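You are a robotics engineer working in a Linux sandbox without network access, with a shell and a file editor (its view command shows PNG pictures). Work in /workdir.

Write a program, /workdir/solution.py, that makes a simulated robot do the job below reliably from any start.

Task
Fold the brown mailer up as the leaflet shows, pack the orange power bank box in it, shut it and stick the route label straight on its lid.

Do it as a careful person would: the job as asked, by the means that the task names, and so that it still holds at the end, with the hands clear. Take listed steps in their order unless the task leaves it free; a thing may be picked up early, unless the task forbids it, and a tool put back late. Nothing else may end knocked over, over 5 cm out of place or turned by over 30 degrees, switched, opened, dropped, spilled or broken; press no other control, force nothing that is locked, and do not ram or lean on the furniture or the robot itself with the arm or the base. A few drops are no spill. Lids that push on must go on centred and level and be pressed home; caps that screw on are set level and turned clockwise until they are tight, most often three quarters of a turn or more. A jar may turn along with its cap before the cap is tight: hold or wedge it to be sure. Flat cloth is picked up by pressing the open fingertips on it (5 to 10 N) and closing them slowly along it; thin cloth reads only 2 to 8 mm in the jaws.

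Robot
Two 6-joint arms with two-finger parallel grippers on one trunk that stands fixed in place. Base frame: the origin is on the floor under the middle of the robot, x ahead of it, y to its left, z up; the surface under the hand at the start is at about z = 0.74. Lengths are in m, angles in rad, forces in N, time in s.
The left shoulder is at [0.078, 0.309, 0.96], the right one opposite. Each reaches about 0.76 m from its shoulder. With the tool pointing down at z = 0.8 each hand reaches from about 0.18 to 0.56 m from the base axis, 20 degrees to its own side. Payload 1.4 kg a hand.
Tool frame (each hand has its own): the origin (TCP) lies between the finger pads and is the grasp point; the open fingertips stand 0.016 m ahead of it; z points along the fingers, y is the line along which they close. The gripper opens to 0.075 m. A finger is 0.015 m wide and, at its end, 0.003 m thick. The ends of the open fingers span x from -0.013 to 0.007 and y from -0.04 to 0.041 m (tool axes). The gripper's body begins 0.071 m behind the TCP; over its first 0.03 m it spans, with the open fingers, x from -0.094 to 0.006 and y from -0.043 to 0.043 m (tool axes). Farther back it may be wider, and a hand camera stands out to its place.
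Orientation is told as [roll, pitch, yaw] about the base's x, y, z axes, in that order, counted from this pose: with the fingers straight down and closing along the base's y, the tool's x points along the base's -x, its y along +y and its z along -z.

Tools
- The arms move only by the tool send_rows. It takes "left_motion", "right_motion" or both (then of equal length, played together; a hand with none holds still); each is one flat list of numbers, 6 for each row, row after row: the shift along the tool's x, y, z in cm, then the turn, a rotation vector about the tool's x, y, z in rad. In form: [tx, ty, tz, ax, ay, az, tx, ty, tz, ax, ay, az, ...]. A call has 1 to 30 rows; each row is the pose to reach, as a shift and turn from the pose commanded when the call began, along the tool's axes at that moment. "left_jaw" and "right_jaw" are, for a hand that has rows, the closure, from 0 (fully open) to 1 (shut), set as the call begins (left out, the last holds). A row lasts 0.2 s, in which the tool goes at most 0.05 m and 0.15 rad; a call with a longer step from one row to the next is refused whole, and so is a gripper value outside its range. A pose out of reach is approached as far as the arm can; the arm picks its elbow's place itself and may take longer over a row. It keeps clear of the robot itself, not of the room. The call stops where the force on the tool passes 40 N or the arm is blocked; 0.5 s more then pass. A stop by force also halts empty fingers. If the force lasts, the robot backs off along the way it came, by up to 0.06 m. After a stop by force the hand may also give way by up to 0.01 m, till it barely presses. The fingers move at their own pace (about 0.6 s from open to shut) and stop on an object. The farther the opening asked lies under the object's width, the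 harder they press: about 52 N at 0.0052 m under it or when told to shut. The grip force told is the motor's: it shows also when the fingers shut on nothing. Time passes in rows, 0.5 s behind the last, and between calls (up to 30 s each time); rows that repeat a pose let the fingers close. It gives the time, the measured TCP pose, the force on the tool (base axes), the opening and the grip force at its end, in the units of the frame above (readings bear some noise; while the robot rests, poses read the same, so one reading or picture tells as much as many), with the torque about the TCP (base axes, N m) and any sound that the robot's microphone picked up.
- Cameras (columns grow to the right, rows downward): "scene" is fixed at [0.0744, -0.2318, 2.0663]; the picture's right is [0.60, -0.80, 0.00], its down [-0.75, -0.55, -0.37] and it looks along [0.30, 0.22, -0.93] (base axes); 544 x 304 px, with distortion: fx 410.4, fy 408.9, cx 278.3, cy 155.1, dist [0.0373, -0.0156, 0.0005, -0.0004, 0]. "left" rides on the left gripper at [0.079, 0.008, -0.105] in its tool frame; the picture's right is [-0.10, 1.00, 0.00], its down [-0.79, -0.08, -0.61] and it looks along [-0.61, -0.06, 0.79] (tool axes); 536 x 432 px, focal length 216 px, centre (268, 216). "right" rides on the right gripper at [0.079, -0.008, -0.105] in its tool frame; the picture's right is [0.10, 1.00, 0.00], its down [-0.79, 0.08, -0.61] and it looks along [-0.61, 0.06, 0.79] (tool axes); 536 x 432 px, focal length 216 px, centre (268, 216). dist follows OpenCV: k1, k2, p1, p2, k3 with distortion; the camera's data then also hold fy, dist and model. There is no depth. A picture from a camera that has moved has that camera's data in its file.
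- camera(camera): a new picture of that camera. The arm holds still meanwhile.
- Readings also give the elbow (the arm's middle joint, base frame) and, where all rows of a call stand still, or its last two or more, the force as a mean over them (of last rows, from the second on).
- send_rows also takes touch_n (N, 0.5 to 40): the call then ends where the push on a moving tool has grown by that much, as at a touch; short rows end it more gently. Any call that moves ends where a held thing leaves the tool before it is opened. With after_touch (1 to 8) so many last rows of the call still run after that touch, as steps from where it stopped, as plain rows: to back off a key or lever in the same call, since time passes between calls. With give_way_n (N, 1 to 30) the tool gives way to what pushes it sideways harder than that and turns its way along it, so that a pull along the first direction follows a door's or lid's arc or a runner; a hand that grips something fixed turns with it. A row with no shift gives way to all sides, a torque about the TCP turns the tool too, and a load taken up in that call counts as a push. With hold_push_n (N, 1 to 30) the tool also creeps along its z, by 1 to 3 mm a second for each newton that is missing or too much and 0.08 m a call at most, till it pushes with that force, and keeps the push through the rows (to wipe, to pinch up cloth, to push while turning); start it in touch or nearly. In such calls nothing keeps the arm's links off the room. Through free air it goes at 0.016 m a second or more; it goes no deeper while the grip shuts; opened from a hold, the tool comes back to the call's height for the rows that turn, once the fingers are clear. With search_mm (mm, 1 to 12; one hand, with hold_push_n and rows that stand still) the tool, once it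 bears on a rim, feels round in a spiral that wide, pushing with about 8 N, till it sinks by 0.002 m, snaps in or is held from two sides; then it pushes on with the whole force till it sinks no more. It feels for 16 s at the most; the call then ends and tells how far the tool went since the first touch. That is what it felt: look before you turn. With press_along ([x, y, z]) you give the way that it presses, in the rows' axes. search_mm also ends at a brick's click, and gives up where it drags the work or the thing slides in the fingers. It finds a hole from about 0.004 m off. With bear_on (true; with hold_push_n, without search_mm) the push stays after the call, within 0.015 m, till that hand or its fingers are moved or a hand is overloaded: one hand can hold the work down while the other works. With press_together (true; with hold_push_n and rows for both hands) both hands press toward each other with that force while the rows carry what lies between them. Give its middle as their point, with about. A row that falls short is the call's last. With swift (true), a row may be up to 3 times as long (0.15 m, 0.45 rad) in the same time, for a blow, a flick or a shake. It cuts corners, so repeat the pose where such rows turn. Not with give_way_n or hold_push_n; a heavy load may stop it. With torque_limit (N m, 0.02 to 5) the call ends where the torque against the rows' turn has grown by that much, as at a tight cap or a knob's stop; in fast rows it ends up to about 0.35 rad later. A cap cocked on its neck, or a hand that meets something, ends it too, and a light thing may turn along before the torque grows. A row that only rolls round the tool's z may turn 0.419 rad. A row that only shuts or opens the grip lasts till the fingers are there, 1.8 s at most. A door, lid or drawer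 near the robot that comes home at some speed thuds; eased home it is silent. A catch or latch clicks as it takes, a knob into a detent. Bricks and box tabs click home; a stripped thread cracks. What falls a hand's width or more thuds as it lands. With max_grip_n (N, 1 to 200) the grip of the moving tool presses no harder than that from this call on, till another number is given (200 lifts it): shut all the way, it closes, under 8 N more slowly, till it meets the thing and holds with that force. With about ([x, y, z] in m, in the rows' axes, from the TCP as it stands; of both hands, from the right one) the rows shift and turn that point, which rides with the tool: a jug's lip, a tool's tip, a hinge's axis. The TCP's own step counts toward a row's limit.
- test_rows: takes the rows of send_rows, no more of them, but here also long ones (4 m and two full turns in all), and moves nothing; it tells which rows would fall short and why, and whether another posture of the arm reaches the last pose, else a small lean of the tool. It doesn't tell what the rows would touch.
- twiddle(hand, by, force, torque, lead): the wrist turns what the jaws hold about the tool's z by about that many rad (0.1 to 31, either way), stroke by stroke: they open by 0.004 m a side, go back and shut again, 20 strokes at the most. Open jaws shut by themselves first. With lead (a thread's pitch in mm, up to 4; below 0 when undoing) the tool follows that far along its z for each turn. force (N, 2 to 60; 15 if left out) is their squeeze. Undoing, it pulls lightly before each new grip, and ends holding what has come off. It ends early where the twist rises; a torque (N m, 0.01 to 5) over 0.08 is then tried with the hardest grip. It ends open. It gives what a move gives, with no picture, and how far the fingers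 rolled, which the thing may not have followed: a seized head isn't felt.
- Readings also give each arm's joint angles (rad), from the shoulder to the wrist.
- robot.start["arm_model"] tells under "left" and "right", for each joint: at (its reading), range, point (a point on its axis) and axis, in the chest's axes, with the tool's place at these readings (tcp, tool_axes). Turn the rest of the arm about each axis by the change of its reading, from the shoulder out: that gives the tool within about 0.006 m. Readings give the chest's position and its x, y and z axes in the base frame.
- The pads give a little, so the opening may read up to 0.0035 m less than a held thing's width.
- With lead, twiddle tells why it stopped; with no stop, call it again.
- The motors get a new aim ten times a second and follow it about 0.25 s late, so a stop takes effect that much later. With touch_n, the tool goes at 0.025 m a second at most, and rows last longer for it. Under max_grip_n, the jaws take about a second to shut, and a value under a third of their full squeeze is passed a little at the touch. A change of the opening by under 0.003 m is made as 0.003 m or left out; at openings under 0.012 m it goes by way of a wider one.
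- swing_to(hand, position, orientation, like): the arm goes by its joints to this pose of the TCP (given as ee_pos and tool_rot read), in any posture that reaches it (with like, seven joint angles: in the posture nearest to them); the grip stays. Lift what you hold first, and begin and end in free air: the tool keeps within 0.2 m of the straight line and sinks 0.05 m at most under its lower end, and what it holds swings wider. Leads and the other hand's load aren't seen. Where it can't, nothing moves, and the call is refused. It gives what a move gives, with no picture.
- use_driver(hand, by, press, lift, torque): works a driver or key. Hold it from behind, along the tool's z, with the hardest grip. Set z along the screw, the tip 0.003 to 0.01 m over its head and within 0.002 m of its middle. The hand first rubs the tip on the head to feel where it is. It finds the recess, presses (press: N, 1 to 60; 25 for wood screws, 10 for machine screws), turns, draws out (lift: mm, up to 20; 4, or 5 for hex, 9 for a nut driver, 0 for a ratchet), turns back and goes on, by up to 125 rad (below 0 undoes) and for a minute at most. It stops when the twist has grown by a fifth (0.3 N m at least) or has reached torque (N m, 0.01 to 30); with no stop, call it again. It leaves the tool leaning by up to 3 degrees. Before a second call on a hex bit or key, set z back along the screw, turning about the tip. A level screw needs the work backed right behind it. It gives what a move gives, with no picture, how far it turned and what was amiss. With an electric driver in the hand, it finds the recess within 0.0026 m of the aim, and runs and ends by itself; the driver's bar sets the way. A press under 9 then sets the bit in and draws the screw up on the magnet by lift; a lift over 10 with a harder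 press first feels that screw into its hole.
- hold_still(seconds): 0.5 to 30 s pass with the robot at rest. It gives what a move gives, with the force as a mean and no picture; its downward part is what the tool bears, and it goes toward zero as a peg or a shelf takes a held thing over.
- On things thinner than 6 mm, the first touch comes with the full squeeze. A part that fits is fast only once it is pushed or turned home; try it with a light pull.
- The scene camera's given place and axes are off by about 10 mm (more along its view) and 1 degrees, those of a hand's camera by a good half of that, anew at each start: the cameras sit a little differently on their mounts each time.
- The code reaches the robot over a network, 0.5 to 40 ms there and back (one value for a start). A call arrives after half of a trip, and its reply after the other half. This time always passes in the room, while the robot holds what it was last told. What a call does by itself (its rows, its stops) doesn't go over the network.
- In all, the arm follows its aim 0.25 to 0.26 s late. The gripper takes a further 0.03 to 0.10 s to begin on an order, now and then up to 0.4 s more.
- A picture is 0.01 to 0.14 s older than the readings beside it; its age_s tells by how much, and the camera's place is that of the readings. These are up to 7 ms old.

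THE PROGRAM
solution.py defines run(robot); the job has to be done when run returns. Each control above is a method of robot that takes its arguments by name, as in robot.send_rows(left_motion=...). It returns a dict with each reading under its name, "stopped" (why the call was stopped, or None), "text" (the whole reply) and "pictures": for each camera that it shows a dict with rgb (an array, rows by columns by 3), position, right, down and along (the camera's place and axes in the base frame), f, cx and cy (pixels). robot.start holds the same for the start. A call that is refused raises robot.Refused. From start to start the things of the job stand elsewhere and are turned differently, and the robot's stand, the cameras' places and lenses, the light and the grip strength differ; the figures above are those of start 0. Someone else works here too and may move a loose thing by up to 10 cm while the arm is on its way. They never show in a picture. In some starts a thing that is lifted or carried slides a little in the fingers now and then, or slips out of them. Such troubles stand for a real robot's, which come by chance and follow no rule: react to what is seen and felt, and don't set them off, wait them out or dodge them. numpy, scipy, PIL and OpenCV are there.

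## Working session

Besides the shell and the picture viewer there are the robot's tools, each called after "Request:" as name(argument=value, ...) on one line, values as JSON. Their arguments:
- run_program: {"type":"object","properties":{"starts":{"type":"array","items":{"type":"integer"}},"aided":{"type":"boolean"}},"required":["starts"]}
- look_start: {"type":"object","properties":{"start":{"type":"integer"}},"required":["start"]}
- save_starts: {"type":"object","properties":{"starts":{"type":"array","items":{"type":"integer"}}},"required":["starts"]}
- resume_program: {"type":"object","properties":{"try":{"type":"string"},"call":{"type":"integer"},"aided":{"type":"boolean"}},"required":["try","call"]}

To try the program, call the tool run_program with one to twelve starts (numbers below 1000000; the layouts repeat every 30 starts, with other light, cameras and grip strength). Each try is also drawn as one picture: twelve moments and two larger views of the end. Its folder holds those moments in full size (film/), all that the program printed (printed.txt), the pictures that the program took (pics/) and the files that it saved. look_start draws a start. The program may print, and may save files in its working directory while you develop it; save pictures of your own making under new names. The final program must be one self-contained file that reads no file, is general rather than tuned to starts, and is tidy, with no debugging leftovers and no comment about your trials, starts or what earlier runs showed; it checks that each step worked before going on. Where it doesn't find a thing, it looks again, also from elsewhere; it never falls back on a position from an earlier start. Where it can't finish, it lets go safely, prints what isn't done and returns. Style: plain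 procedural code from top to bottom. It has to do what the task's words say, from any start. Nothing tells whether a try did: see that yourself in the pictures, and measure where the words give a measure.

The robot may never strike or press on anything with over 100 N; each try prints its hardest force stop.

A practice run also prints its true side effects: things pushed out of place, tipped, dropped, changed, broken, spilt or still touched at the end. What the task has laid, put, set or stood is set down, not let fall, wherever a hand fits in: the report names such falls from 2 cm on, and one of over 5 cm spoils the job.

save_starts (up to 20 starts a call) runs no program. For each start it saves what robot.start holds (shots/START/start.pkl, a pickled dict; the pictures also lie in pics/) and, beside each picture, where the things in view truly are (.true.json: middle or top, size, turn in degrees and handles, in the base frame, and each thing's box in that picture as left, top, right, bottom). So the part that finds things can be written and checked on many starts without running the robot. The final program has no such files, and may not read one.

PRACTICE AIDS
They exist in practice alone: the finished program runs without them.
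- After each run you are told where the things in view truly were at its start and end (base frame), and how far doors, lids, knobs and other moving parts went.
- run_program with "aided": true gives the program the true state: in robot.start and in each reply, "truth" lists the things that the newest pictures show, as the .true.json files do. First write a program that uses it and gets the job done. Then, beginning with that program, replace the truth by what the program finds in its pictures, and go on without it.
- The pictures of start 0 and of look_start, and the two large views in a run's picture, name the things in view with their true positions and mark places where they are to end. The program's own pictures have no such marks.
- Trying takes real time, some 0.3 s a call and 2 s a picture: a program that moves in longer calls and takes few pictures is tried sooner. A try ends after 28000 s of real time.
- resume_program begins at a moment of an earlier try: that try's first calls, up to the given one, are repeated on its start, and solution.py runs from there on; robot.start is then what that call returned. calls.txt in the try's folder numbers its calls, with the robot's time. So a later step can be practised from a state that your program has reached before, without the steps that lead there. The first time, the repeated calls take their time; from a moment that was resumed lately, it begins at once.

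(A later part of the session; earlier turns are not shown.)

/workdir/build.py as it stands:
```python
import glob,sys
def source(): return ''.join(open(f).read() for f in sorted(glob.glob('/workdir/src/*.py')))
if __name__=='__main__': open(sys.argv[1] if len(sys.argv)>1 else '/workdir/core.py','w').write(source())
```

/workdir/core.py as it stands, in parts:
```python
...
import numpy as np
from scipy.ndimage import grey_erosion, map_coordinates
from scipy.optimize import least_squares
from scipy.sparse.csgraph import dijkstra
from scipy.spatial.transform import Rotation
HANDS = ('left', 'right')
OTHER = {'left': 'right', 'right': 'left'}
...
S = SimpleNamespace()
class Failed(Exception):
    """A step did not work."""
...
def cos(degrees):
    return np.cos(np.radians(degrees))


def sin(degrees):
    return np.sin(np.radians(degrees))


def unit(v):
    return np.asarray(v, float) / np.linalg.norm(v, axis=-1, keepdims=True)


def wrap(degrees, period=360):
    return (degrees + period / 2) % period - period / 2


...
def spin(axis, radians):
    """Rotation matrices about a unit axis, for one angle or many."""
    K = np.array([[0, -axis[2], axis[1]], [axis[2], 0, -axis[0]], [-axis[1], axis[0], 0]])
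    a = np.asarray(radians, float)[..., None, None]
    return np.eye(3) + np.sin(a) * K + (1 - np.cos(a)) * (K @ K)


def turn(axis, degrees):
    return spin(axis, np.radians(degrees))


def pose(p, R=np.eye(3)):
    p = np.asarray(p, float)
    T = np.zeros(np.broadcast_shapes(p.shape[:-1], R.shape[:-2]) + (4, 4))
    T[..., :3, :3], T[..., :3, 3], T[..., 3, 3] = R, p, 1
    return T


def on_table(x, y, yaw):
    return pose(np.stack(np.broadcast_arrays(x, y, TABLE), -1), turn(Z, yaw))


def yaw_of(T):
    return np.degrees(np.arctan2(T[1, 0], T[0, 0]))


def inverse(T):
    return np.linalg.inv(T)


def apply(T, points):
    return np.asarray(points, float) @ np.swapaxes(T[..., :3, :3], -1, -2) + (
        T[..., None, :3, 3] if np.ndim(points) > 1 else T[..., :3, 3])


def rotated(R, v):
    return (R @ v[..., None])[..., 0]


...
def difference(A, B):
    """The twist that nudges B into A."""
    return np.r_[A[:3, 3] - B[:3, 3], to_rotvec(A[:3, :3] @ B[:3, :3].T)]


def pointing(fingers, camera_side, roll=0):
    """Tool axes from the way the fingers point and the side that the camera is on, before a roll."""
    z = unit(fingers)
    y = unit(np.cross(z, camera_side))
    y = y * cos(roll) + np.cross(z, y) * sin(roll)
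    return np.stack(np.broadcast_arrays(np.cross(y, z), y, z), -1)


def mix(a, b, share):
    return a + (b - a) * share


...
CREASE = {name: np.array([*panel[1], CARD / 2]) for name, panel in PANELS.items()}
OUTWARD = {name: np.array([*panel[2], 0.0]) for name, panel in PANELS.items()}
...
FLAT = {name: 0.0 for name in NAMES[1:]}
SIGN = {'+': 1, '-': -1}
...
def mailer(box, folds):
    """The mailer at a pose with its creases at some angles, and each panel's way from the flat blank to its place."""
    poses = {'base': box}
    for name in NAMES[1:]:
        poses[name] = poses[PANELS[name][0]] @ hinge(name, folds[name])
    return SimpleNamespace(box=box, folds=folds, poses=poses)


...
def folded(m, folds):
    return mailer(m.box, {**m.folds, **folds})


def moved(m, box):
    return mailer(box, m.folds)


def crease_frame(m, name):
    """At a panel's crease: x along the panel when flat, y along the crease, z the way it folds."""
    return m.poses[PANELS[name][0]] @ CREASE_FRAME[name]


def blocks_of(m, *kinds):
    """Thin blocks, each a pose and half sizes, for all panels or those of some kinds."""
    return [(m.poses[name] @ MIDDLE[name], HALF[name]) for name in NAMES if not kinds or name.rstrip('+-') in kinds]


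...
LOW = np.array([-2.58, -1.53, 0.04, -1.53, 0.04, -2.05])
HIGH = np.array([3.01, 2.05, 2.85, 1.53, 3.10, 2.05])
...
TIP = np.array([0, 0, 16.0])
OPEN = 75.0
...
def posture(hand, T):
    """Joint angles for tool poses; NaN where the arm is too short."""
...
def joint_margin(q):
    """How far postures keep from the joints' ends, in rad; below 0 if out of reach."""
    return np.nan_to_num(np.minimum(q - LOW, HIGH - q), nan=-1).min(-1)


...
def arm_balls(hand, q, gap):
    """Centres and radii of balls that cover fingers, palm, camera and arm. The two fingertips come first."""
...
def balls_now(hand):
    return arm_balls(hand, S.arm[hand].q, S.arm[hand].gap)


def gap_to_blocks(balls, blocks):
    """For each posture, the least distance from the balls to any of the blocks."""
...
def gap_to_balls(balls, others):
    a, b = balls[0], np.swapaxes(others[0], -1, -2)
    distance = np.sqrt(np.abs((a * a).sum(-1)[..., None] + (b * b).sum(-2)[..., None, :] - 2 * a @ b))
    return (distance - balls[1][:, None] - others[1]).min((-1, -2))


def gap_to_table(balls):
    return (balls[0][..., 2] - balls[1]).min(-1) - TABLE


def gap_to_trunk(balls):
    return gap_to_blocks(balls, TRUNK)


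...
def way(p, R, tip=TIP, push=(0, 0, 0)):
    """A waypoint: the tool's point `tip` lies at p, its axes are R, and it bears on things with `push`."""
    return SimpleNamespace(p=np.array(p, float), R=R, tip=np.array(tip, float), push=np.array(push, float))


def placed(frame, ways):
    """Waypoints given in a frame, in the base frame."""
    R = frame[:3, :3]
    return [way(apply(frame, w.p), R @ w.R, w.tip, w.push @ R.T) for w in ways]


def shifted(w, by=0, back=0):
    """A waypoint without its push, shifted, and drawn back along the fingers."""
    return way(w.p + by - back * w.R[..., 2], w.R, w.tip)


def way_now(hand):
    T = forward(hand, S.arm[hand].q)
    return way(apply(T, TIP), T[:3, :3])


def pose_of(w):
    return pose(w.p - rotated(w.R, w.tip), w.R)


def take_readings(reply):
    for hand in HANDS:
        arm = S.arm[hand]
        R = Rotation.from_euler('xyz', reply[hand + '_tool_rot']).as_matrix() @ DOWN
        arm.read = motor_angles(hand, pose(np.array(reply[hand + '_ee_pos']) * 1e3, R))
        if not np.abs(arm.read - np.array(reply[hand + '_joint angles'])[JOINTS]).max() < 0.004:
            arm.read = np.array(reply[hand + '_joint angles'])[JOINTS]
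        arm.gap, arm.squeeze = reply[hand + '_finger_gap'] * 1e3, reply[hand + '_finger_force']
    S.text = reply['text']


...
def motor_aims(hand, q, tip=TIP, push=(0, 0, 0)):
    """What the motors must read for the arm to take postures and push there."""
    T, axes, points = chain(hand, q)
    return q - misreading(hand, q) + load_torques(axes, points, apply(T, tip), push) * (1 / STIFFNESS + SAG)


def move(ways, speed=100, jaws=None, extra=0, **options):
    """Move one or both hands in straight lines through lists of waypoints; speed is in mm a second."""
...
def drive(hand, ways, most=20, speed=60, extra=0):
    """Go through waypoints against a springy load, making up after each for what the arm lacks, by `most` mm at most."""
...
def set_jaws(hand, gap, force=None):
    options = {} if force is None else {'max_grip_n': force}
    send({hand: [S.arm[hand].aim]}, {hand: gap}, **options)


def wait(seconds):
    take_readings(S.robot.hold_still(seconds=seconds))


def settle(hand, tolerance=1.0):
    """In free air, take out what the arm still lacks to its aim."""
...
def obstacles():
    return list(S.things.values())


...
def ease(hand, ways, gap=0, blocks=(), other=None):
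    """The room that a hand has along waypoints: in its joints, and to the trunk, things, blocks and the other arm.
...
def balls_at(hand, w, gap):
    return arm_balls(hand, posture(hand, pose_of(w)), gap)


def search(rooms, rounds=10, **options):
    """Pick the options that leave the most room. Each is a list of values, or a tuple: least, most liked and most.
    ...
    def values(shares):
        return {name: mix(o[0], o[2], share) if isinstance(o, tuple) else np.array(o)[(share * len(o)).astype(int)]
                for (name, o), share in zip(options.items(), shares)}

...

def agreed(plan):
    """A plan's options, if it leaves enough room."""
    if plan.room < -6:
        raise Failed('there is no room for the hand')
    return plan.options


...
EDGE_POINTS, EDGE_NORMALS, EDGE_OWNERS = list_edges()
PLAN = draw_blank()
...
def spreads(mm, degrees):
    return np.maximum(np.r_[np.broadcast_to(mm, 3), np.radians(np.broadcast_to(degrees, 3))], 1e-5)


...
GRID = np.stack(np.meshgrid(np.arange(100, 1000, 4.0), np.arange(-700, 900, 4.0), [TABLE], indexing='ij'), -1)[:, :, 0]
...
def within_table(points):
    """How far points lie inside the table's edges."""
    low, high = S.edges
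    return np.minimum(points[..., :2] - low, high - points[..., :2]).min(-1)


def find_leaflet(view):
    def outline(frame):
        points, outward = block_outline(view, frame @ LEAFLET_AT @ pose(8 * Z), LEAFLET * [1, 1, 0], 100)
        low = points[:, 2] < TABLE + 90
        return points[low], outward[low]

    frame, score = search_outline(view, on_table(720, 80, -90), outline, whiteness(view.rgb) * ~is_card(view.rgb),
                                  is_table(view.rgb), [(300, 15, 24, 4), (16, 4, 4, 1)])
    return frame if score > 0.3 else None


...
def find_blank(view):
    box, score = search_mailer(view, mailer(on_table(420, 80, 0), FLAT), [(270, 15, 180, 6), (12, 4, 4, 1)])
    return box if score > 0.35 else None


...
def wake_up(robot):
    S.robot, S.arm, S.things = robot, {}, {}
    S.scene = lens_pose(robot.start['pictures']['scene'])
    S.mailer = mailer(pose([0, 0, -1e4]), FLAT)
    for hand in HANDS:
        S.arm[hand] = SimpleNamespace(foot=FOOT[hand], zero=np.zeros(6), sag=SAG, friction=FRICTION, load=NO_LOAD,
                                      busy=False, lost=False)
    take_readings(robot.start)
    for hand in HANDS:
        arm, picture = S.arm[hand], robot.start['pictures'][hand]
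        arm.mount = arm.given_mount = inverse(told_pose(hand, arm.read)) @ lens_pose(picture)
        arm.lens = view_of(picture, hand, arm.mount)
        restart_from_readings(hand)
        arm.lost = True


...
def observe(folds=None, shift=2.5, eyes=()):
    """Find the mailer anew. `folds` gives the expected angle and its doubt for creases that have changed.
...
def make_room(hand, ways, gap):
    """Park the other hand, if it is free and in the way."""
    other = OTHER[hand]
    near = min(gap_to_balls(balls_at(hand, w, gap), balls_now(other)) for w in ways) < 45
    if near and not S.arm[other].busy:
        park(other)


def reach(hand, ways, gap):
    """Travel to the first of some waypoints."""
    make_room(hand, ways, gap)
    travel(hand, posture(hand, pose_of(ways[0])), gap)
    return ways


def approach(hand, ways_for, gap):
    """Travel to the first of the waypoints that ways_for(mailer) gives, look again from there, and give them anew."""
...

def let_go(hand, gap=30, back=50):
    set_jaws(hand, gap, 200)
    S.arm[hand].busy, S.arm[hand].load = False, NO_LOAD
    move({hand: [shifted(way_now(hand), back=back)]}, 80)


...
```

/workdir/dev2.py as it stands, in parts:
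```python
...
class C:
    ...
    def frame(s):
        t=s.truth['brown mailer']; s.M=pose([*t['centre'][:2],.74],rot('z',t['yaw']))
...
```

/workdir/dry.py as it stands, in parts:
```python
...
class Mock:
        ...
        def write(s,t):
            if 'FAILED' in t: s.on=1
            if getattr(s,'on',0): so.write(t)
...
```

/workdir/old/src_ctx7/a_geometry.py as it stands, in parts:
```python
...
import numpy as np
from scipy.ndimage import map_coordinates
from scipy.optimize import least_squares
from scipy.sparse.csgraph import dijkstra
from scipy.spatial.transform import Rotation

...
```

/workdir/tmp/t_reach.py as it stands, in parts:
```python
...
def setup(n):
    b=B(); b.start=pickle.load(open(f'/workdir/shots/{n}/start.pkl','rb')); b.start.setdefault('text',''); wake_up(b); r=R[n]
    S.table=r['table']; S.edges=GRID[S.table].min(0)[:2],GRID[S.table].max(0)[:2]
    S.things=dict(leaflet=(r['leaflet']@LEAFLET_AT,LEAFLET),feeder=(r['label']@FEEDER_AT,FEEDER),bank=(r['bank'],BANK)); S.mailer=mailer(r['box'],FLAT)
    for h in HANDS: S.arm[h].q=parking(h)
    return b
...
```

```bash
cd /workdir; python - <<'EOF'
def sub(f,a,b,c=1):
    s=open(f).read(); assert a in s,(f,a); open(f,'w').write(s.replace(a,b,c))
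sub('src/a_geometry.py','from scipy.ndimage import grey_erosion, map_coordinates\nfrom scipy.optimize import least_squares\n','from scipy.ndimage import map_coordinates\nfrom scipy.optimize import least_squares\nfrom scipy.sparse import csr_matrix\n')
sub('src/a_geometry.py','''def unit(v):''','''def tan(degrees):
    return np.tan(np.radians(degrees))


def unit(v):''')
sub('src/c_motion.py','''    R = frame[:3, :3]
    return [way(apply(frame, w.p), R @ w.R, w.tip, w.push @ R.T) for w in ways]
''','''    R = frame[..., :3, :3]
    return [way(frame[..., :3, 3] + rotated(R, w.p), R @ w.R, w.tip, rotated(R, w.push)) for w in ways]
''')
sub('src/c_motion.py',"    S.text = reply['text']\n","    S.clicks += 'click' in reply['text']\n")
sub('src/f_calibrate.py',"S.robot, S.arm, S.things = robot, {}, {}","S.robot, S.arm, S.things, S.clicks = robot, {}, {}, 0")
sub('src/e_room.py','score > 0.35','score > 0.3')
sub('src/c_motion.py','''def agreed(plan):''','''def best_hand(planner, m):
    """The hand for which planner(m, hand) gives the better plan, and that plan."""
    return max(((hand, planner(m, hand)) for hand in HANDS), key=lambda choice: choice[1].merit)


def agreed(plan):''')
sub('src/g_observe.py','''def let_go(hand''','''def grasp(hand, force, least, most):
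    """Shut the jaws, and check by their opening that they hold what they should."""
    set_jaws(hand, 0, force)
    wait(0.5)
    if not least < S.arm[hand].gap < most:
        raise Failed(f'the {hand} hand got no proper grip')
    S.arm[hand].busy = True


def let_go(hand''')
EOF
cat > src/h_carry.py <<'EOF'
# ---------------------------------------------------------------- taking hold of the mailer

WALL = 59.7
GRIPS = dict(along=[-28, 28], side=[1, -1])     # beside the front wall's notch, with the camera to either end


def ray(degrees):
    return cos(degrees) * X + sin(degrees) * Z


def across(degrees, side, lean):
    """In a crease's frame: the fingers close across the crease and point at it from an angle, leaning along it."""
    return pointing(sin(lean) * Y - cos(lean) * ray(degrees), side * Y)


def front_way(m, along, side, lean, angle=90, height=36, press=0):
    """Gripping the front wall, with the wall at an angle."""
    grip = way(along * Y + height * ray(angle), across(angle, side, lean), push=-press * Z)
    return placed(crease_frame(m, 'front'), [grip])[0]


def anchor_way(m, along, side, lean, tilt, gap, behind, height=1.5, press=0, pull=0, toward_outer=0):
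    """Astride the front crease, with the inner fingertip on the base, `behind` the crease."""
    R, thickness = across(90 + tilt, side, lean), 1.25 * (1 + np.sign(tilt))
    shift = side * toward_outer * gap * Y
    p = along * Y - (behind + thickness) * X + height * Z + rotated(R, shift)
    tip = TIP - side * (gap / 2 + thickness) * Y + shift
    return placed(crease_frame(m, 'front'), [way(p, R, tip, -pull * X - press * Z)])[0]


def land(hand, k, tilt, press):
    """Set the open fingers down astride the front wall, the inner one pinning the base."""
    def ways_for(m):
        return [anchor_way(m, **k, tilt=tilt, gap=OPEN, behind=11.8, height=height, press=force, toward_outer=share)
                for height, force, share in ((35 + 0.6 * m.folds['front'], 0, 0), (6, 0, 0), (-3, 0, 0),
                                             (1.5, press, 0.2 * (tilt < 0)))]

    ways = approach(hand, ways_for, OPEN)
    move({hand: ways[:2]}, 60)
    settle(hand, 0.7)
    move({hand: ways[2:]}, 30)


def gather(hand, k):
    """Grip the front wall where it stands low: the outer finger closes under it step by step and stands it up."""
    land(hand, k, 0, 12)
    for gap, behind in ((WALL + 1, 9), (WALL - 5, 7), (WALL - 12, 5), (WALL - 22, 4), (18, 4)):
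        move({hand: [anchor_way(S.mailer, **k, tilt=0, gap=gap + 1, behind=behind, press=12, pull=3)]})
        set_jaws(hand, gap, 200)
        if S.arm[hand].squeeze > 24:
            raise Failed('the front wall jams between the fingers')
    move({hand: [front_way(S.mailer, **k, height=3)]}, 40)
    grasp(hand, 25, 1, 6)
    S.mailer = folded(S.mailer, {'front': 90})


def seize_ways(m, along, side, lean):
    angle = max(m.folds['front'], 66)
    grip = way(along * Y + 36 * ray(m.folds['front']), across(angle, side, lean))
    return placed(crease_frame(m, 'front'), [shifted(grip, 42 * ray(angle)), grip])


def seize(hand, k):
    """Grip the front wall where it stands high."""
    move({hand: approach(hand, lambda m: seize_ways(m, **k), 45)}, 60)
    grasp(hand, 25, 1, 6)


def side_way(m, mark, lean=35, height=24, press=0):
    """Gripping a side wall that is rolled in."""
    grip = way(SIGN[mark] * 84.8 * X + height * Z, pointing(sin(lean) * Y - cos(lean) * Z, -Y), push=-press * Z)
    return placed(m.box, [grip])[0]


def seize_side(hand, mark):
    move({hand: approach(hand, lambda m: [side_way(m, mark, height=80), side_way(m, mark)], 36)}, 60)
    grasp(hand, 25, 4, 14)


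# ---------------------------------------------------------------- moving the mailer

def table_room(m, boxes):
    """How far the mailer, at some poses, keeps from the things and the robot, and its base from the table's edges."""
    free = (GRID[..., 0] > 125).astype(np.uint8)
    for T, half in obstacles():
        corners = apply(T, np.array(list(itertools.product((-1, 1), repeat=3))) * half)
        cv2.fillConvexPoly(free, cv2.convexHull(((corners - GRID[0, 0])[:, 1::-1] / 4).round().astype(np.int32)), 0)
    distance = 4 * (cv2.distanceTransform(free, cv2.DIST_L2, 5) - cv2.distanceTransform(1 - free, cv2.DIST_L2, 5))
    poses = np.array(list(moved(m, np.eye(4)).poses.values()))[EDGE_OWNERS[::5]]
    points = rotated(poses[:, :3, :3], EDGE_POINTS[::5]) + poses[:, :3, 3]
    cells = np.clip((apply(boxes, points) - GRID[0, 0])[..., :2] / 4, 0, np.array(free.shape) - 1).round().astype(int)
    return np.minimum(distance[cells[..., 0], cells[..., 1]].min(-1), within_table(boxes[..., :3, 3]) - 35)


def station(m, liked, planners):
    """A place for the mailer at which all of some plans leave room: where it is, or else near a liked place."""
    offsets = np.array(list(itertools.product(range(-80, 121, 20), range(-80, 201, 20), range(-30, 31, 10))))
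    boxes = on_table(*(liked + offsets).T)
    spare = table_room(m, boxes)
    cost = np.linalg.norm(offsets / [50, 70, 25], axis=1) + np.exp((25 - spare) / 10)
    trials, here = [], abs(wrap(yaw_of(m.box) - liked[2])) < 30
    for _ in range(12):
        box = m.box if here and not trials else boxes[cost.argmin()]
        room = table_room(m, box)
        for planner in list(planners):
            if room > max([worst for worst, _ in trials], default=-1e3):
                room = min(room, planner(moved(m, box)).room)
                planners = [planner] + [other for other in planners if other is not planner]
        trials.append((room, box))
        if room > 14 - 1.5 * len(trials) - 8 * (box is m.box):
            break
        apart = np.c_[boxes[:, :2, 3] - box[:2, 3], wrap(liked[2] + offsets[:, 2] - yaw_of(box))] / [45, 45, 18]
        cost += 2.5 * np.exp(-(apart ** 2).sum(1))
    return max(trials, key=lambda trial: trial[0])[1]


def carry_leg(m, goal, grips):
    """Plan the mailer's way over the table; give the grip to begin with and the poses to take it through.

    Each grip is a hand, its waypoint on the mailer as it lies, and how much it is shunned. The way may change grips.
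    """
    xs, ys = (m.box[i, 3] + np.arange(-700, 701, 25) for i in range(2))
    xs, ys = xs[(xs > min(240, m.box[0, 3]) - 30) & (xs < 690)], ys[(ys > -260) & (ys < 450)]
    places = np.stack(np.meshgrid(xs, ys, yaw_of(m.box) + np.arange(0, 360, 12), indexing='ij'), -1)
    boxes = on_table(*np.moveaxis(places, -1, 0))
    spare = table_room(m, boxes)
    spare[[0, -1]] = spare[:, [0, -1]] = -1e3
    usable = spare > min(-10, table_room(m, m.box) - 10)
    toll = np.full((len(grips) + 1,) + spare.shape, np.inf)
    for i, (hand, grip, shunned) in enumerate(grips):
        T = boxes[usable] @ inverse(m.box) @ pose_of(grip)
        q = posture(hand, T)
        body = apply(T, [(0, 0, -20), (-60, 0, -80), (60, 0, -105), (-44, 0, -170)]), np.full(4, 45)
        room = np.minimum.reduce([150 * joint_margin(q), 50 * np.nan_to_num(q[:, 2] - 0.55), gap_to_trunk(body)])
        toll[i][usable] = np.where(room > 0, 1 + shunned + 6 * np.exp(-room / 8) + np.exp((25 - spare[usable]) / 8), np.inf)
    index = np.arange(toll.size).reshape(toll.shape)
    links = [(np.roll(index, step, (1, 2, 3)), np.linalg.norm(step)) for step in itertools.product((-1, 0, 1), repeat=3)]
    valid, hub = np.isfinite(toll), np.broadcast_to(index[-1], toll.shape)
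    first = np.concatenate([index[valid]] * (len(links) + 1) + [hub[valid]])
    second = np.concatenate([to[valid] for to, _ in links] + [hub[valid], index[valid]])
    costs = np.concatenate([toll[valid] * length for _, length in links] + [toll[valid] * 15] * 2)
    begin, end = (np.linalg.norm(np.c_[places[..., :2].reshape(-1, 2) - T[:2, 3], 2 * wrap(
        places[..., 2].ravel() - yaw_of(T))], axis=1) for T in (m.box, goal))
    total, before = dijkstra(csr_matrix((costs, (first, second)), (toll.size,) * 2), indices=index[-1].flat[begin.argmin()],
                             return_predecessors=True)
    route = [index[-1].flat[(total[index[-1].ravel()] + 3 * end ** 1.5).argmin()]]
    while before[route[0]] >= 0:
        route.insert(0, before[route[0]])
    layers, cells = np.divmod(route, spare.size)
    if len(route) < 3:
        raise Failed('the mailer cannot be carried from here')
    count = (layers[1:] != layers[1]).argmax()
    path = places.reshape(-1, 3)[cells[1:count + 1]]
    if count == len(route) - 2 and end[cells[-1]] < 45:
        path = np.vstack([path[:max(1, count - 1)], [*goal[:2, 3], yaw_of(goal)]])
    path[:, 2] = np.unwrap(path[:, 2], period=360)
    path[1:-1] = (path[:-2] + path[1:-1] + path[2:]) / 3
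    return layers[1], on_table(*path.T)


def carry(hand, grip, boxes, press=1):
    """Slide the mailer, a little lifted where it is gripped, through some poses."""
    local = placed(inverse(S.mailer.box), [grip])
    ways = [placed(pose(4 * Z) @ box, local)[0] for box in boxes]
    make_room(hand, ways, 10)
    S.mailer = moved(S.mailer, boxes[-1])
    move({hand: ways + [way(ways[-1].p - 4 * Z, ways[-1].R, push=-press * Z)]}, 110)


def is_at(goal):
    return np.abs(difference(S.mailer.box, goal) / spreads(30, 9)).max() < 1


def carry_by_front(goal):
    """Carry the mailer by its front wall, as far toward a goal as one grip will do."""
    low = S.mailer.folds['front'] < 58
    choices = [(hand, dict(along=along, side=side, lean=lean)) for hand in HANDS
               for along, side, lean in itertools.product(*GRIPS.values(), (-28, -14, 0, 14, 28))]
    grips = [(hand, front_way(S.mailer, **k, height=3 if low else 36), abs(k['lean']) / 50) for hand, k in choices]
    chosen, boxes = carry_leg(S.mailer, goal, grips)
    hand, k = choices[chosen]
    (gather if low else seize)(hand, k)
    rest = max(S.mailer.folds['front'] * (not low), 48)
    carry(hand, front_way(S.mailer, **k, height=3 if low else 36), boxes)
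    if low:
        wait(max(1, 7 - len(boxes) / 3))
        set_jaws(hand, OPEN, 200)
        S.arm[hand].busy = False
        aside = shifted(way_now(hand), 14 * crease_frame(S.mailer, 'front')[:3, 0] + 2 * Z)
        move({hand: [aside, shifted(aside, 70 * Z)]}, 80)
    else:
        let_go(hand, 45)
    observe({'front': (rest, 8)}, 12, [hand])


def shove_ways(m, edge, distance, rise, bearing, roll):
    """A shut fingertip on the table pushes one of the flat blank's edges; also gives where that leaves the blank."""
    point, inward = (part[np.ravel(edge)].reshape(np.shape(edge)[:-1] + (3,)) for part in (EDGE_POINTS * [1, 1, 0], -EDGE_NORMALS))
    R = pointing(cos(rise) * (cos(bearing) * X + sin(bearing) * Y) - sin(rise) * Z, -X, roll)
    ways = placed(m.box, [way(point + ahead * inward + height * Z, np.eye(3), push=-press * Z) for ahead, height, press in
                          ((-14, 40, 0), (-14, 0, 0), (-14, 0, 3), (distance, 0, 3), (distance - 10, 0, 1), (distance - 10, 40, 0))])
    centre = np.array([0, 55, 0])
    lever = np.cross(point - centre, inward)[..., 2:]
    slide = distance / (1 + (lever / 125) ** 2)
    R_slid = spin(Z, (slide * lever / 125 ** 2)[..., 0])
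    return [way(w.p, R, push=w.push) for w in ways], m.box @ pose(centre + slide * inward - R_slid @ centre, R_slid)


def shove_blank():
    """Push the flat blank to where its front wall can be pinched."""
    beside = np.round(EDGE_POINTS[:, None, :2] + EDGE_NORMALS[:, None, :2] * np.array([[3], [12], [26]]) + 279.5).astype(int)
    edges = np.flatnonzero((cv2.dilate(PLAN, np.ones((3, 3)))[tuple(np.clip(beside, 0, 559).T[::-1])] < 0).all(0))

    def plan(hand, pincher):
        def rooms(along, side, lean, **k):
            ways, box = shove_ways(S.mailer, **k)
            after = np.min(np.broadcast_arrays(*pinch_rooms(moved(S.mailer, box), pincher, along=along, side=side, lean=lean)), 0)
            hopeless = np.linalg.norm(apply(box, CREASE['front'])[:, :2] - [380, 50], axis=1) * (after < -100)
            return [3 * ease(hand, ways), 3 * within_table(ways[0].p), 3 * table_room(S.mailer, box), after - 8 - hopeless / 5]
        return search(rooms, 20, edge=list(edges), distance=(15, 40, 100), rise=(55, 85, 90), bearing=(-70, 0, 70),
                      roll=(-120, 0, 120), **GRIPS, lean=(-25, 0, 25))

    hand, best = max(((hand, plan(hand, pincher)) for hand in HANDS for pincher in HANDS), key=lambda choice: choice[1].merit)
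    k = {name: value for name, value in best.options.items() if name not in ('along', 'side', 'lean')}
    move({hand: approach(hand, lambda m: shove_ways(m, **k)[0], 0)}, 50)
    S.mailer = moved(S.mailer, shove_ways(S.mailer, **k)[1])
    observe(shift=20)


EOF
cat > src/i_walls.py <<'EOF'
# ---------------------------------------------------------------- the front wall
# A crease springs back by a quarter of its angle and some 17 degrees, even if held for ten seconds: so all are overfolded.

def pinch_rooms(m, hand, **k):
    ways = [anchor_way(m, **k, tilt=tilt, gap=70, behind=10, press=17) for tilt in (0, 32)]
    return [ease(hand, ways, 70) - 0.3 * np.abs(k['lean'][:, 0]), within_table(ways[0].p) - 5]


def plan_pinch(m, hand):
    return search(lambda **k: pinch_rooms(m, hand, **k), **GRIPS, lean=(-35, 0, 35))


def pinch_front():
    """Raise the front wall a little off the table: the outer finger grips its edge and rolls it up about the inner."""
    hand, plan = best_hand(plan_pinch, S.mailer)
    if plan.room < 8 and S.mailer.folds['front'] < 3:
        return shove_blank()
    k, rest = agreed(plan), S.mailer.folds['front']
    tilt, gap = np.clip(rest - 8, -2.3, 0), WALL + 6.3
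    land(hand, k, tilt, 17)

    def pinching(rolled, press=17, **more):
        return anchor_way(S.mailer, **k, tilt=tilt + rolled, gap=gap - rolled / 15, behind=7.8, press=press, **more)

    move({hand: [pinching(0, toward_outer=0.2 * (tilt < 0))] * 2}, jaws={hand: WALL + 2.3}, max_grip_n=200)
    move({hand: [pinching(rolled) for rolled in (4, 10, 18, 25, 32)]}, 40)
    wait(5)
    move({hand: [pinching(32, 4), anchor_way(S.mailer, **k, tilt=tilt + 32, gap=OPEN, behind=7.8, height=55)]}, jaws={hand: OPEN})
    observe({'front': (rest + 8, 8)}, 3, [hand])


def overfold_ways(m, along, side, lean):
    return [front_way(m, along, side, lean, angle, press=2) for angle in np.linspace(90, 142, 5)]


def plan_overfold(m, hand):
    return search(lambda **k: [ease(hand, seize_ways(m, **k) + overfold_ways(m, **k), 20)], **GRIPS, lean=(-35, 0, 35))


def fold_front():
    hand, plan = best_hand(plan_overfold, S.mailer)
    k = agreed(plan)
    make_room(hand, overfold_ways(S.mailer, **k), 10)
    seize(hand, k)
    move({hand: overfold_ways(S.mailer, **k)}, 60)
    wait(9)
    move({hand: [front_way(S.mailer, **k, angle=angle, press=1) for angle in np.linspace(142, 87, 5)]}, 60)
    let_go(hand)
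    observe({'front': (84, 6)}, 4, [hand])


# ---------------------------------------------------------------- the back wall
# The mailer lies with its lid to the left. The left hand pushes the wall up while the right holds the base down.

def tilt_ways(m, **k):
    """Turning the front wall outward lifts the back of the blank off the table."""
    return [front_way(m, **k, angle=angle, press=1) for angle in (65, 46, 27, 45, 62)]


def straddle_ways(m, **k):
    return [anchor_way(m, **k, tilt=tilt, gap=OPEN, behind=25, height=height, press=press)
            for tilt, height, press in ((-10, 22, 0), (3, -3, 0), (3, 1.5, 12))]


def prop_ways(m, along, side, lean):
    """The shut fingers lean in over the front wall and pin the base, out of the lid's way."""
    return placed(crease_frame(m, 'front'), [
        way(along * Y - behind * X + height * Z, across(angle, side, lean), push=-press * Z) for behind, height, angle, press in
        ((18, 85, 68, 0), (28, 40, 64, 0), (31, 5, 56, 0), (31, -2, 56, 0), (31, 3, 56, 12))])


def creep_ways(m, along, side, lean_out, lean):
    """In under the lid, to just behind the back wall."""
    return placed(crease_frame(m, 'back'), [
        way(out * X - along * Y + height * Z, across(angle, side, mix(lean_out, lean, share))) for out, height, angle, share in
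        ((245, 55, 32, 0), (195, 42, 22, 0), (130, 38, 15, 0.5), (31, 38, 10, 1))])


def plough_ways(m, angles, along, side, lean, **_):
    return placed(crease_frame(m, 'back'), [
        way(47 * ray(angle) + 4.5 * ray(angle - 90) - along * Y, across(10 + 0.42 * (angle - 60), side, lean),
            push=ray(angle + 90) * (angle - 50) / 17) for angle in angles])


def plan_tilt(m):
    return search(lambda **k: [ease('right', seize_ways(m, **k) + tilt_ways(m, **k), 5), ease('right', straddle_ways(m, **k), OPEN),
                               within_table(straddle_ways(m, **k)[-1].p) - 10], **GRIPS, lean=(-30, 0, 30))


def plan_prop(m):
    return search(lambda **k: [ease('right', prop_ways(m, **k)), within_table(prop_ways(m, **k)[-1].p) - 10],
                  **GRIPS, lean=(-30, 0, 30))


def plan_plough(m, along):
    return search(lambda **k: [ease('left', creep_ways(m, along, **k) + plough_ways(m, (70, 110, 154), along, **k))],
                  side=[1, -1], lean_out=(-35, 0, 35), lean=(-30, 0, 30))


def raise_back():
    """Get the left fingertip behind the back wall, and bend the wall up far enough to stay clear of the table."""
    holder = agreed(plan_tilt(S.mailer))
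    k = dict(agreed(plan_plough(S.mailer, holder['along'])), along=holder['along'])
    reach('left', [shifted(creep_ways(S.mailer, **k)[0], back=25)], 0)
    seize('right', holder)
    move({'right': tilt_ways(S.mailer, **holder)[:3]}, 40)
    move({'left': creep_ways(S.mailer, **k)}, 80)
    move({'right': tilt_ways(S.mailer, **holder)[3:]}, 40)
    set_jaws('right', OPEN, 200)
    move({'right': straddle_ways(S.mailer, **holder)}, 30)
    S.mailer, S.arm['left'].busy = moved(S.mailer, S.mailer.box @ pose(-12 * Y)), True
    observe({'back': (40, 10), 'lid': (0, 8), 'front': (70, 8)}, 10)
    drive('left', plough_ways(S.mailer, (60, 80, 100), **k), 15)
    wait(7)
    move({'left': plough_ways(S.mailer, (80, 60), **k) + creep_ways(S.mailer, **k)[:1:-1]}, 80)
    move({'right': [shifted(way_now('right')), shifted(way_now('right'), 85 * Z)]})
    S.arm['left'].busy = S.arm['right'].busy = False
    observe({'back': (50, 8), 'lid': (0, 6), 'front': (72, 6)}, 4, ['right'])


def fold_back():
    holder = agreed(plan_prop(S.mailer))
    k = dict(agreed(plan_plough(S.mailer, holder['along'])), along=holder['along'])
    reach('left', creep_ways(S.mailer, **k)[2:], 0)
    props = approach('right', lambda m: prop_ways(m, **holder), 0)
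    move({'right': props}, 50)
    move({'left': creep_ways(S.mailer, **k)[3:] + plough_ways(S.mailer, [70], **k)}, 70)
    extra = drive('left', plough_ways(S.mailer, np.linspace(84, 142, 5), **k), 25)
    drive('left', plough_ways(S.mailer, (150, 154), **k), 28, extra=extra)
    wait(10)
    ways = plough_ways(S.mailer, (142, 128, 113, 98, 84), **k)
    move({'left': ways[:3] + [shifted(ways[3]), shifted(ways[4]), shifted(ways[4], 20 * Z, 50)]}, 70)
    move({'right': [props[2], shifted(props[2], back=50), props[0]]})
    observe({'back': (90, 8), 'lid': (-20, 10), 'front': (68, 7), 'back ear+': (-35, 15), 'back ear-': (-35, 15)}, 4, HANDS)


def station_for_walls():
    m = folded(S.mailer, {'front': 80})
    return station(m, np.array([410, 60, 0]), [
        plan_tilt, plan_prop, lambda m: plan_plough(m, plan_prop(m).options['along']),
        lambda m: best_hand(plan_overfold, folded(m, {'front': 50}))[1]])


EOF
cat > src/j_sides.py <<'EOF'
# ---------------------------------------------------------------- the ears and the side walls
# The mailer lies with its front to the robot. Each hand folds the side nearer to it while the other holds the mailer.

WORKER = {'-': 'left', '+': 'right'}
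FRONT_HOLD = dict(along=50, side=1, lean=-30)


def hold_way(m, mark, lifted=False):
    """The hand that holds the mailer while a side is folded; lifted, it lets a fingertip in under that side's flap."""
    if mark == '-':
        lift = moved(m, pose(32 * Z) @ m.box)
        return front_way(lift, **FRONT_HOLD, angle=76) if lifted else front_way(m, **FRONT_HOLD, press=4)
    tilt = pose(-90 * X) @ pose([0, 0, 0], turn(Y, -9)) @ pose(90 * X)
    return side_way(moved(m, m.box @ tilt), '-', press=1) if lifted else side_way(m, '-', press=4)


def holder_balls(m, mark):
    return balls_at(OTHER[WORKER[mark]], hold_way(m, mark), 6)


def plan_hold(m, mark):
    ways = [shifted(hold_way(m, mark), 50 * Z), hold_way(m, mark), hold_way(m, mark, True)]
    return SimpleNamespace(room=ease(OTHER[WORKER[mark]], ways, 30)[0])


def hold(mark):
    holder = OTHER[WORKER[mark]]
    if S.arm[holder].busy:
        return
    if mark == '-':
        seize(holder, FRONT_HOLD)
        S.mailer = folded(S.mailer, {'front': 90})
    else:
        seize_side(holder, '-')
    move({holder: [hold_way(S.mailer, mark)]}, 40)


def ear_ways(m, name, rise_out, rise, lean, roll_out, roll):
    """A shut fingertip sweeps an ear round, from where it stands to well past square."""
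    wall, out, begin = name[:-5], SIGN[name[-1]] * X, min(m.folds[name], 30)
    root = apply(m.poses[wall], CREASE[name] - 12 * OUTWARD[wall])

    def toward(angle):
        return m.poses[wall][:3, :3] @ (cos(angle) * out + sin(angle) * Z)

    def axes(share):
        height = mix(rise_out, rise, share)
        fingers = tan(lean * share) * OUTWARD[wall] - cos(height) * out - sin(height) * Z
        return m.box[:3, :3] @ pointing(fingers, Z, mix(roll_out, roll, share))

    return [way(root + far * toward(begin) + behind * toward(begin - 90) + up * Z, axes(0))
            for far, behind, up in ((75, 18, 40), (37, 14, 0))] + [
        way(root + 33 * toward(angle) + 6 * toward(angle - 90), axes(np.clip((angle - 30) / 100, 0, 1)),
            push=toward(angle + 90) * angle / 70) for angle in [(begin + 40) / 2, *np.linspace(40, 153, 6)]]


def plan_ear(m, name):
    mark, blocks = name[-1], blocks_of(m, 'lid', 'wing', 'tuck', 'back')
    return search(lambda **k: [ease(WORKER[mark], ear_ways(m, name, **k), 0, blocks, holder_balls(m, mark)) + 5], 14,
                  rise_out=(42, 52, 65), rise=(40, 55, 70), lean=(-10, 0, 40), roll_out=(-110, 0, 110), roll=(-110, 0, 110))


def fold_ear(name):
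    mark, hand = name[-1], WORKER[name[-1]]
    hold(mark)
    k = agreed(plan_ear(S.mailer, name))
    ways = approach(hand, lambda m: ear_ways(m, name, **k), 0)
    move({hand: ways[:5]}, 70)
    drive(hand, ways[5:] + ways[-1:], 10)
    wait(8)
    move({hand: [ways[7], ways[6], shifted(ways[5]), shifted(ways[5], 45 * SIGN[mark] * S.mailer.box[:3, 0] + 20 * Z)]}, 70)
    observe({name: (80, 30), 'back': (S.mailer.folds['back'] - 5, 7), 'lid': (S.mailer.folds['lid'], 4)}, 3, [hand])


def nudge_ways(m, rise, lean, roll):
    """A shut fingertip reaches in behind the back wall and stands it upright."""
    R = m.box[:3, :3] @ pointing(cos(rise) * X - sin(rise) * Z - tan(lean) * Y, -Y, roll)
    return [way(apply(crease_frame(m, 'back'), along * Y + 44 * ray(angle) + behind * ray(angle - 90)), R,
                push=-push * m.box[:3, 1]) for along, angle, behind, push in
            ((125, m.folds['back'], 22, 0), (68, m.folds['back'], 18, 0), (68, 92, 5, 3))]


def plan_nudge(m):
    def rooms(**k):
        ways = nudge_ways(m, **k)
        return [ease('left', ways[:2], 0, blocks_of(m)), ease('left', ways[2:], 0, blocks_of(folded(m, {'back': 92})))]
    return search(rooms, rise=(8, 20, 50), lean=(-5, 10, 35), roll=(-110, 0, 110))


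def nudge_back():
    hold('-')
    ways = reach('left', nudge_ways(S.mailer, **agreed(plan_nudge(S.mailer))), 0)
    move({'left': ways[1:]}, 50)
    wait(2)
    move({'left': ways[1::-1]}, 60)
    observe({'back': (90, 4), 'lid': (S.mailer.folds['lid'], 4)})


def roll_ways(m, mark, lean):
    """A fingertip gets under a side flap and curls it up; then the fingers open and take the outer wall between them."""
    side = -SIGN[mark]

    def at(p, angle, share, gap=0, push=(0, 0, 0)):
        return way(p, across(angle, side, -side * lean * share), TIP + side * (gap / 2 + 1.3) * (gap > 0) * Y, push)

    under = [at(59 * ray(a) + 6.8 * ray(a + b / 2) + 33 * ray(a + b) + 4 * ray(a + b - 90), 36, share, 0, ray(a + b + 90) * a / 60)
             for a, b, share in ((15, 5, 0), (30, 15, 0.1), (45, 25, 0.3), (58, 38, 0.5))]
    astride = [at(height * ray(a) + 3 * ray(a - 90), angle, share, 40, push) for a, height, angle, share, push in (
        (62, 52, 35, 0.6, -X), (80, 48, 48, 0.8, -X), (88, 47, 65, 1, -X - Z), (89, 42, 90, 1, -3 * Z))]
    return placed(crease_frame(m, 'outer' + mark), [at([150, 0, 35], 40, 0), at([140, 0, 4], 40, 0), at([102, 0, 2], 40, 0)]
                  + under + astride)


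def fork_way(m, mark, lean, height, gap, press=0):
    """Astride a side wall, the outer finger against it."""
    side = -SIGN[mark]
    fork = way(2 * X + height * Z, across(90, side, -side * lean), TIP + side * gap / 2 * Y, -press * Z)
    return placed(crease_frame(m, 'outer' + mark), [fork])[0]


def plan_roll(m, mark):
    def rooms(lean):
        ways, blocks = roll_ways(m, mark, lean), blocks_of(m, 'lid', 'wing', 'tuck')
        return [ease(WORKER[mark], ways[:7], 0, blocks, holder_balls(m, mark)),
                ease(WORKER[mark], ways[7:] + [fork_way(m, mark, lean, 16, 24)], 40, blocks, holder_balls(m, mark)) + 5]
    return search(rooms, 2, lean=(28, 35, 40))


def roll_side(mark):
    """Stand the outer wall up and roll the inner wall in over the ears, till its tab clicks into the slot."""
    hand, holder = WORKER[mark], OTHER[WORKER[mark]]
    hold(mark)
    lean = agreed(plan_roll(S.mailer, mark))['lean']
    ways = reach(hand, roll_ways(S.mailer, mark, lean), 0)
    move({hand: ways[1:2]}, 60)
    settle(hand)
    move({holder: [hold_way(S.mailer, mark, True)]}, 50)
    move({hand: ways[2:3]}, 60)
    move({holder: [shifted(hold_way(S.mailer, mark), 4 * Z), hold_way(S.mailer, mark)]}, 50)
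    observe({'outer' + mark: (S.mailer.folds['outer' + mark] + 4, 4), 'inner' + mark: (S.mailer.folds['inner' + mark], 4)}, 4)
    ways, clicks = roll_ways(S.mailer, mark, lean), S.clicks
    move({hand: ways[3:7]}, 60)
    move({hand: ways[7:8]}, 60, {hand: 40}, max_grip_n=200)
    move({hand: ways[8:]}, 50)
    move({hand: [fork_way(S.mailer, mark, lean, 28, 28, 3)]}, 30, {hand: 28})
    extra = drive(hand, [fork_way(S.mailer, mark, lean, 16, 24, 2)] * 2, 10)
    move({hand: [fork_way(S.mailer, mark, lean, 16, 10)] * 3}, 30, {hand: 0}, extra, max_grip_n=22)
    wait(1)
    move({hand: [fork_way(S.mailer, mark, lean, 14, 10, 12), fork_way(S.mailer, mark, lean, 16, 10)]}, 30)
    let_go(hand, 26, 65)
    S.locked[mark] = S.clicks > clicks
    doubt = 3 if S.locked[mark] else 20
    observe({'outer' + mark: (90, doubt), 'top' + mark: (81, doubt), 'inner' + mark: (98, doubt)}, 3, [] if S.locked[mark] else [hand])


def top_ways(m, mark, rise, lean, side):
    R = pointing(tan(lean) * Y - SIGN[mark] * cos(rise) * X - sin(rise) * Z, side * X)
    return placed(m.box, [way([SIGN[mark] * 84.5, -8, height], R, push=-press * Z) for height, press in ((90, 0), (61, 0), (62, 12))])


def press_side(mark):
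    """Press on top of a side wall whose tab sits in the slot but has not clicked."""
    hand, clicks = WORKER[mark], S.clicks
    k = agreed(search(lambda **k: [ease(hand, top_ways(S.mailer, mark, **k), 30, blocks_of(S.mailer), balls_now(OTHER[hand]))],
                      rise=(70, 90, 100), lean=(-5, 0, 15), side=[1, -1]))
    ways = approach(hand, lambda m: top_ways(m, mark, **k), 30)
    move({hand: ways}, 40)
    wait(1)
    move({hand: ways[1::-1]})
    S.locked[mark] = S.clicks > clicks


def station_for_side(mark):
    m = folded(S.mailer, {'front': 90})
    eared = {'front ear' + mark: 90, 'back ear' + mark: 90}
    planners = [lambda m: plan_hold(m, mark), lambda m: plan_roll(folded(m, eared), mark),
                lambda m: plan_ear(m, 'front ear' + mark), lambda m: plan_ear(m, 'back ear' + mark)]
    if mark == '-':
        planners.append(lambda m: plan_nudge(folded(m, {**eared, 'back': 80})))
    return station(m, np.array([410, 20, -90] if mark == '-' else [410, 90, -95]), planners)


EOF
cat > tmp/t_station.py <<'EOF'
from t_reach import *
import core
def P(b): return np.r_[b[:2,3],yaw_of(b)]
for n in map(int,sys.argv[1:]) if sys.argv[1:] else range(30):
    setup(n); t=time.time(); S.things.pop('bank'); m0=S.mailer
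    B=station_for_walls(); m=folded(moved(m0,B),{'front':80}); out=[n,'B',P(B),np.array([table_room(m,B)]+[p.room for p in (plan_tilt(m),plan_prop(m),plan_plough(m,plan_prop(m).options['along']),best_hand(plan_overfold,m)[1])])]
    def legs(m,goal,h):
        o=[]
        for i in range(4):
            ch=[(hand, dict(along=along, side=side, lean=lean)) for hand in HANDS for along, side, lean in itertools.product(*GRIPS.values(), (-28, -14, 0, 14, 28))]
            try: c,bx=carry_leg(m,goal,[(hand,front_way(m,**k,height=h),abs(k['lean'])/50) for hand,k in ch])
            except Failed: o.append('X'); break
            o.append('%s%d/%d/%.0f'%(ch[c][0][0],ch[c][1]['lean'],len(bx),table_room(m,bx).min())); m=moved(m,bx[-1]); S.mailer=m
            if is_at(goal): break
        return o
    out+=legs(m0,B,3)
    S.mailer=m=folded(m,{'back':92,'lid':-24,'back ear+':-43,'back ear-':-43,'front':68})
    for mark in '-+':
        A=station_for_side(mark); 
        if mark=='-': out+=legs(m,A,36)
        m=folded(moved(m,A),{'front':90}); e={'front ear'+mark:90,'back ear'+mark:90}
        out+=['A'+mark,P(A),np.array([table_room(m,A)]+[p.room for p in (plan_hold(m,mark),plan_roll(folded(m,e),mark),plan_ear(m,'front ear'+mark),plan_ear(m,'back ear'+mark))])]
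        S.mailer=m=folded(m,{**e,'outer'+mark:90,'top'+mark:81,'inner'+mark:98})
    print(*out,'%.0fs'%(time.time()-t),flush=True)
EOF
python build.py; cd tmp; export OMP_NUM_THREADS=1; timeout 500 python t_station.py 22 8 15 19
```

```text
Traceback (most recent call last):
  File "/workdir/tmp/t_station.py", line 16, in <module>
    out+=legs(m0,B,3)
         ~~~~^^^^^^^^
  File "/workdir/tmp/t_station.py", line 11, in legs
    try: c,bx=carry_leg(m,goal,[(hand,front_way(m,**k,height=h),abs(k['lean'])/50) for hand,k in ch])
                                      ~~~~~~~~~^^^^^^^^^^^^^^^^
TypeError: front_way() missing 1 required positional argument: 'angle'
```

```bash
cd /workdir; rm src/h_walls.py; python build.py; cd tmp; export OMP_NUM_THREADS=1; timeout 500 python t_station.py 22 8 15 19
```

```text
22 B [410.  60.   0.] [72. 25. 25. 23. 25.] l0/6/64 l0/8/68 A- [350.  40. -80.] [107.  71.  11.  25.  23.] A+ [410.  90. -95.] [163.  53.  12.  25.  24.] 9s
8 B [410. 120. -10.] [56. 25. 25. 21. 25.] l0/4/56 l0/5/42 A- [450.  80. -60.] [46. 28. 16. 25. 24.] A+ [ 410.  210. -105.] [117.  53. -16.  25.  24.] 12s
15 B [430.  60.   0.] [35. 25. 25. 23. 25.] l-28/4/63 l0/7/35 r0/6/35 A- [450.  20. -60.] [55. 39.  7. 25. 24.] A+ [430.  90. -95.] [35. 53. 14. 25. 25.] 9s
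19 B [410.  60.   0.] [54. 25. 25. 23. 25.] l0/8/9 l0/8/25 A- [370. 100. -80.] [58. 60. 17. 25. 23.] A+ [410. 170. -95.] [82. 53. 14. 25. 13.] 8s
```

```bash
cd /workdir; cat >> tmp/t_reach.py <<'EOF'
def why(hand, ways, gap=0, blocks=(), other=None):
    q = posture(hand, np.array([pose_of(w) for w in ways])); aims = motor_aims(hand, q, TIP, np.array([w.push for w in ways]))
    balls, told = arm_balls(hand, q, gap), arm_balls(hand, aims, gap); body = (balls[0][..., 6:, :], balls[1][6:])
    r = dict(joint=150 * np.minimum(joint_margin(q),joint_margin(aims)), elbow=50 * (q[..., 2] - 0.55), trunk=gap_to_trunk(told) - 8, table=gap_to_table(body) + 8, things=gap_to_blocks(balls, obstacles()) - 5, blocks=gap_to_blocks(body, blocks) + 8)
    if other: r['other']=np.minimum(gap_to_balls(balls, other), gap_to_balls(told, other)) - 8
    for k,v in r.items():
        if not np.min(v)>30: print('   ',k,v, np.minimum(q-LOW,HIGH-q).argmin(1) if k=='joint' else '')
EOF
cd tmp; cat > t1.py <<'EOF'
from t_reach import *
for n,mark,p in ((22,'-',(410,20,-90)),(22,'+',(410,90,-95)),(8,'+',(410,210,-105)),(8,'+',(410,250,-95)),(8,'+',(370,230,-85))):
    setup(n); S.things.pop('bank'); m=mailer(on_table(*p),{**FLAT,'back':92,'lid':-24,'front':90,'front ear'+mark:90,'back ear'+mark:90})
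    for lean in (35,):
        print(n,mark,p,lean); w=roll_ways(m,mark,lean); b=blocks_of(m,'lid','wing','tuck')
        why(WORKER[mark],w[:7],0,b,holder_balls(m,mark)); print(); why(WORKER[mark],w[7:]+[fork_way(m,mark,lean,16,24)],40,b,holder_balls(m,mark))
EOF
python t1.py
```

```text
22 - (410, 20, -90) 35
    table [ 55.  24.  22.  43.  72.  95. 107.] 

    other [97. 75. 48. 13. 20.] 
22 + (410, 90, -95) 35
    table [ 55.  24.  22.  43.  72.  95. 107.] 
    things [ 15.  14.  31.  39.  73. 102. 132.] 

    other [122.  97.  84.  -1.   6.] 
8 + (410, 210, -105) 35
    table [ 55.  24.  22.  43.  72.  95. 107.] 
    things [-19. -13.  -2.   5.  32.  62.  93.] 

    elbow [81. 71. 53.  8. 15.] 
    other [118.  92.  83.   9.  13.] 
8 + (410, 250, -95) 35
    table [ 55.  24.  22.  43.  72.  95. 107.] 
    things [  5.  -7.   5.  11.  43.  77. 108.] 

    joint [ 130.  136.  143. -150.   66.] [5 5 5 1 2]
    elbow [69. 60. 44. nan -3.] 
    trunk [87. 81. 73. nan 78.] 
    table [62. 70. 75. nan 49.] 
    things [107. 161. 204.  nan 223.] 
    blocks [44. 40. 49. nan 39.] 
    other [118.  93.  83.  nan  21.] 
8 + (370, 230, -85) 35
    table [ 55.  24.  22.  43.  72.  95. 107.] 
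    things [ -8. -18.  -2.   8.  38.  67.  93.] 

    elbow [72. 66. 56. 25. 29.] 
    other [120.  94.  83.  13.  20.] 
```

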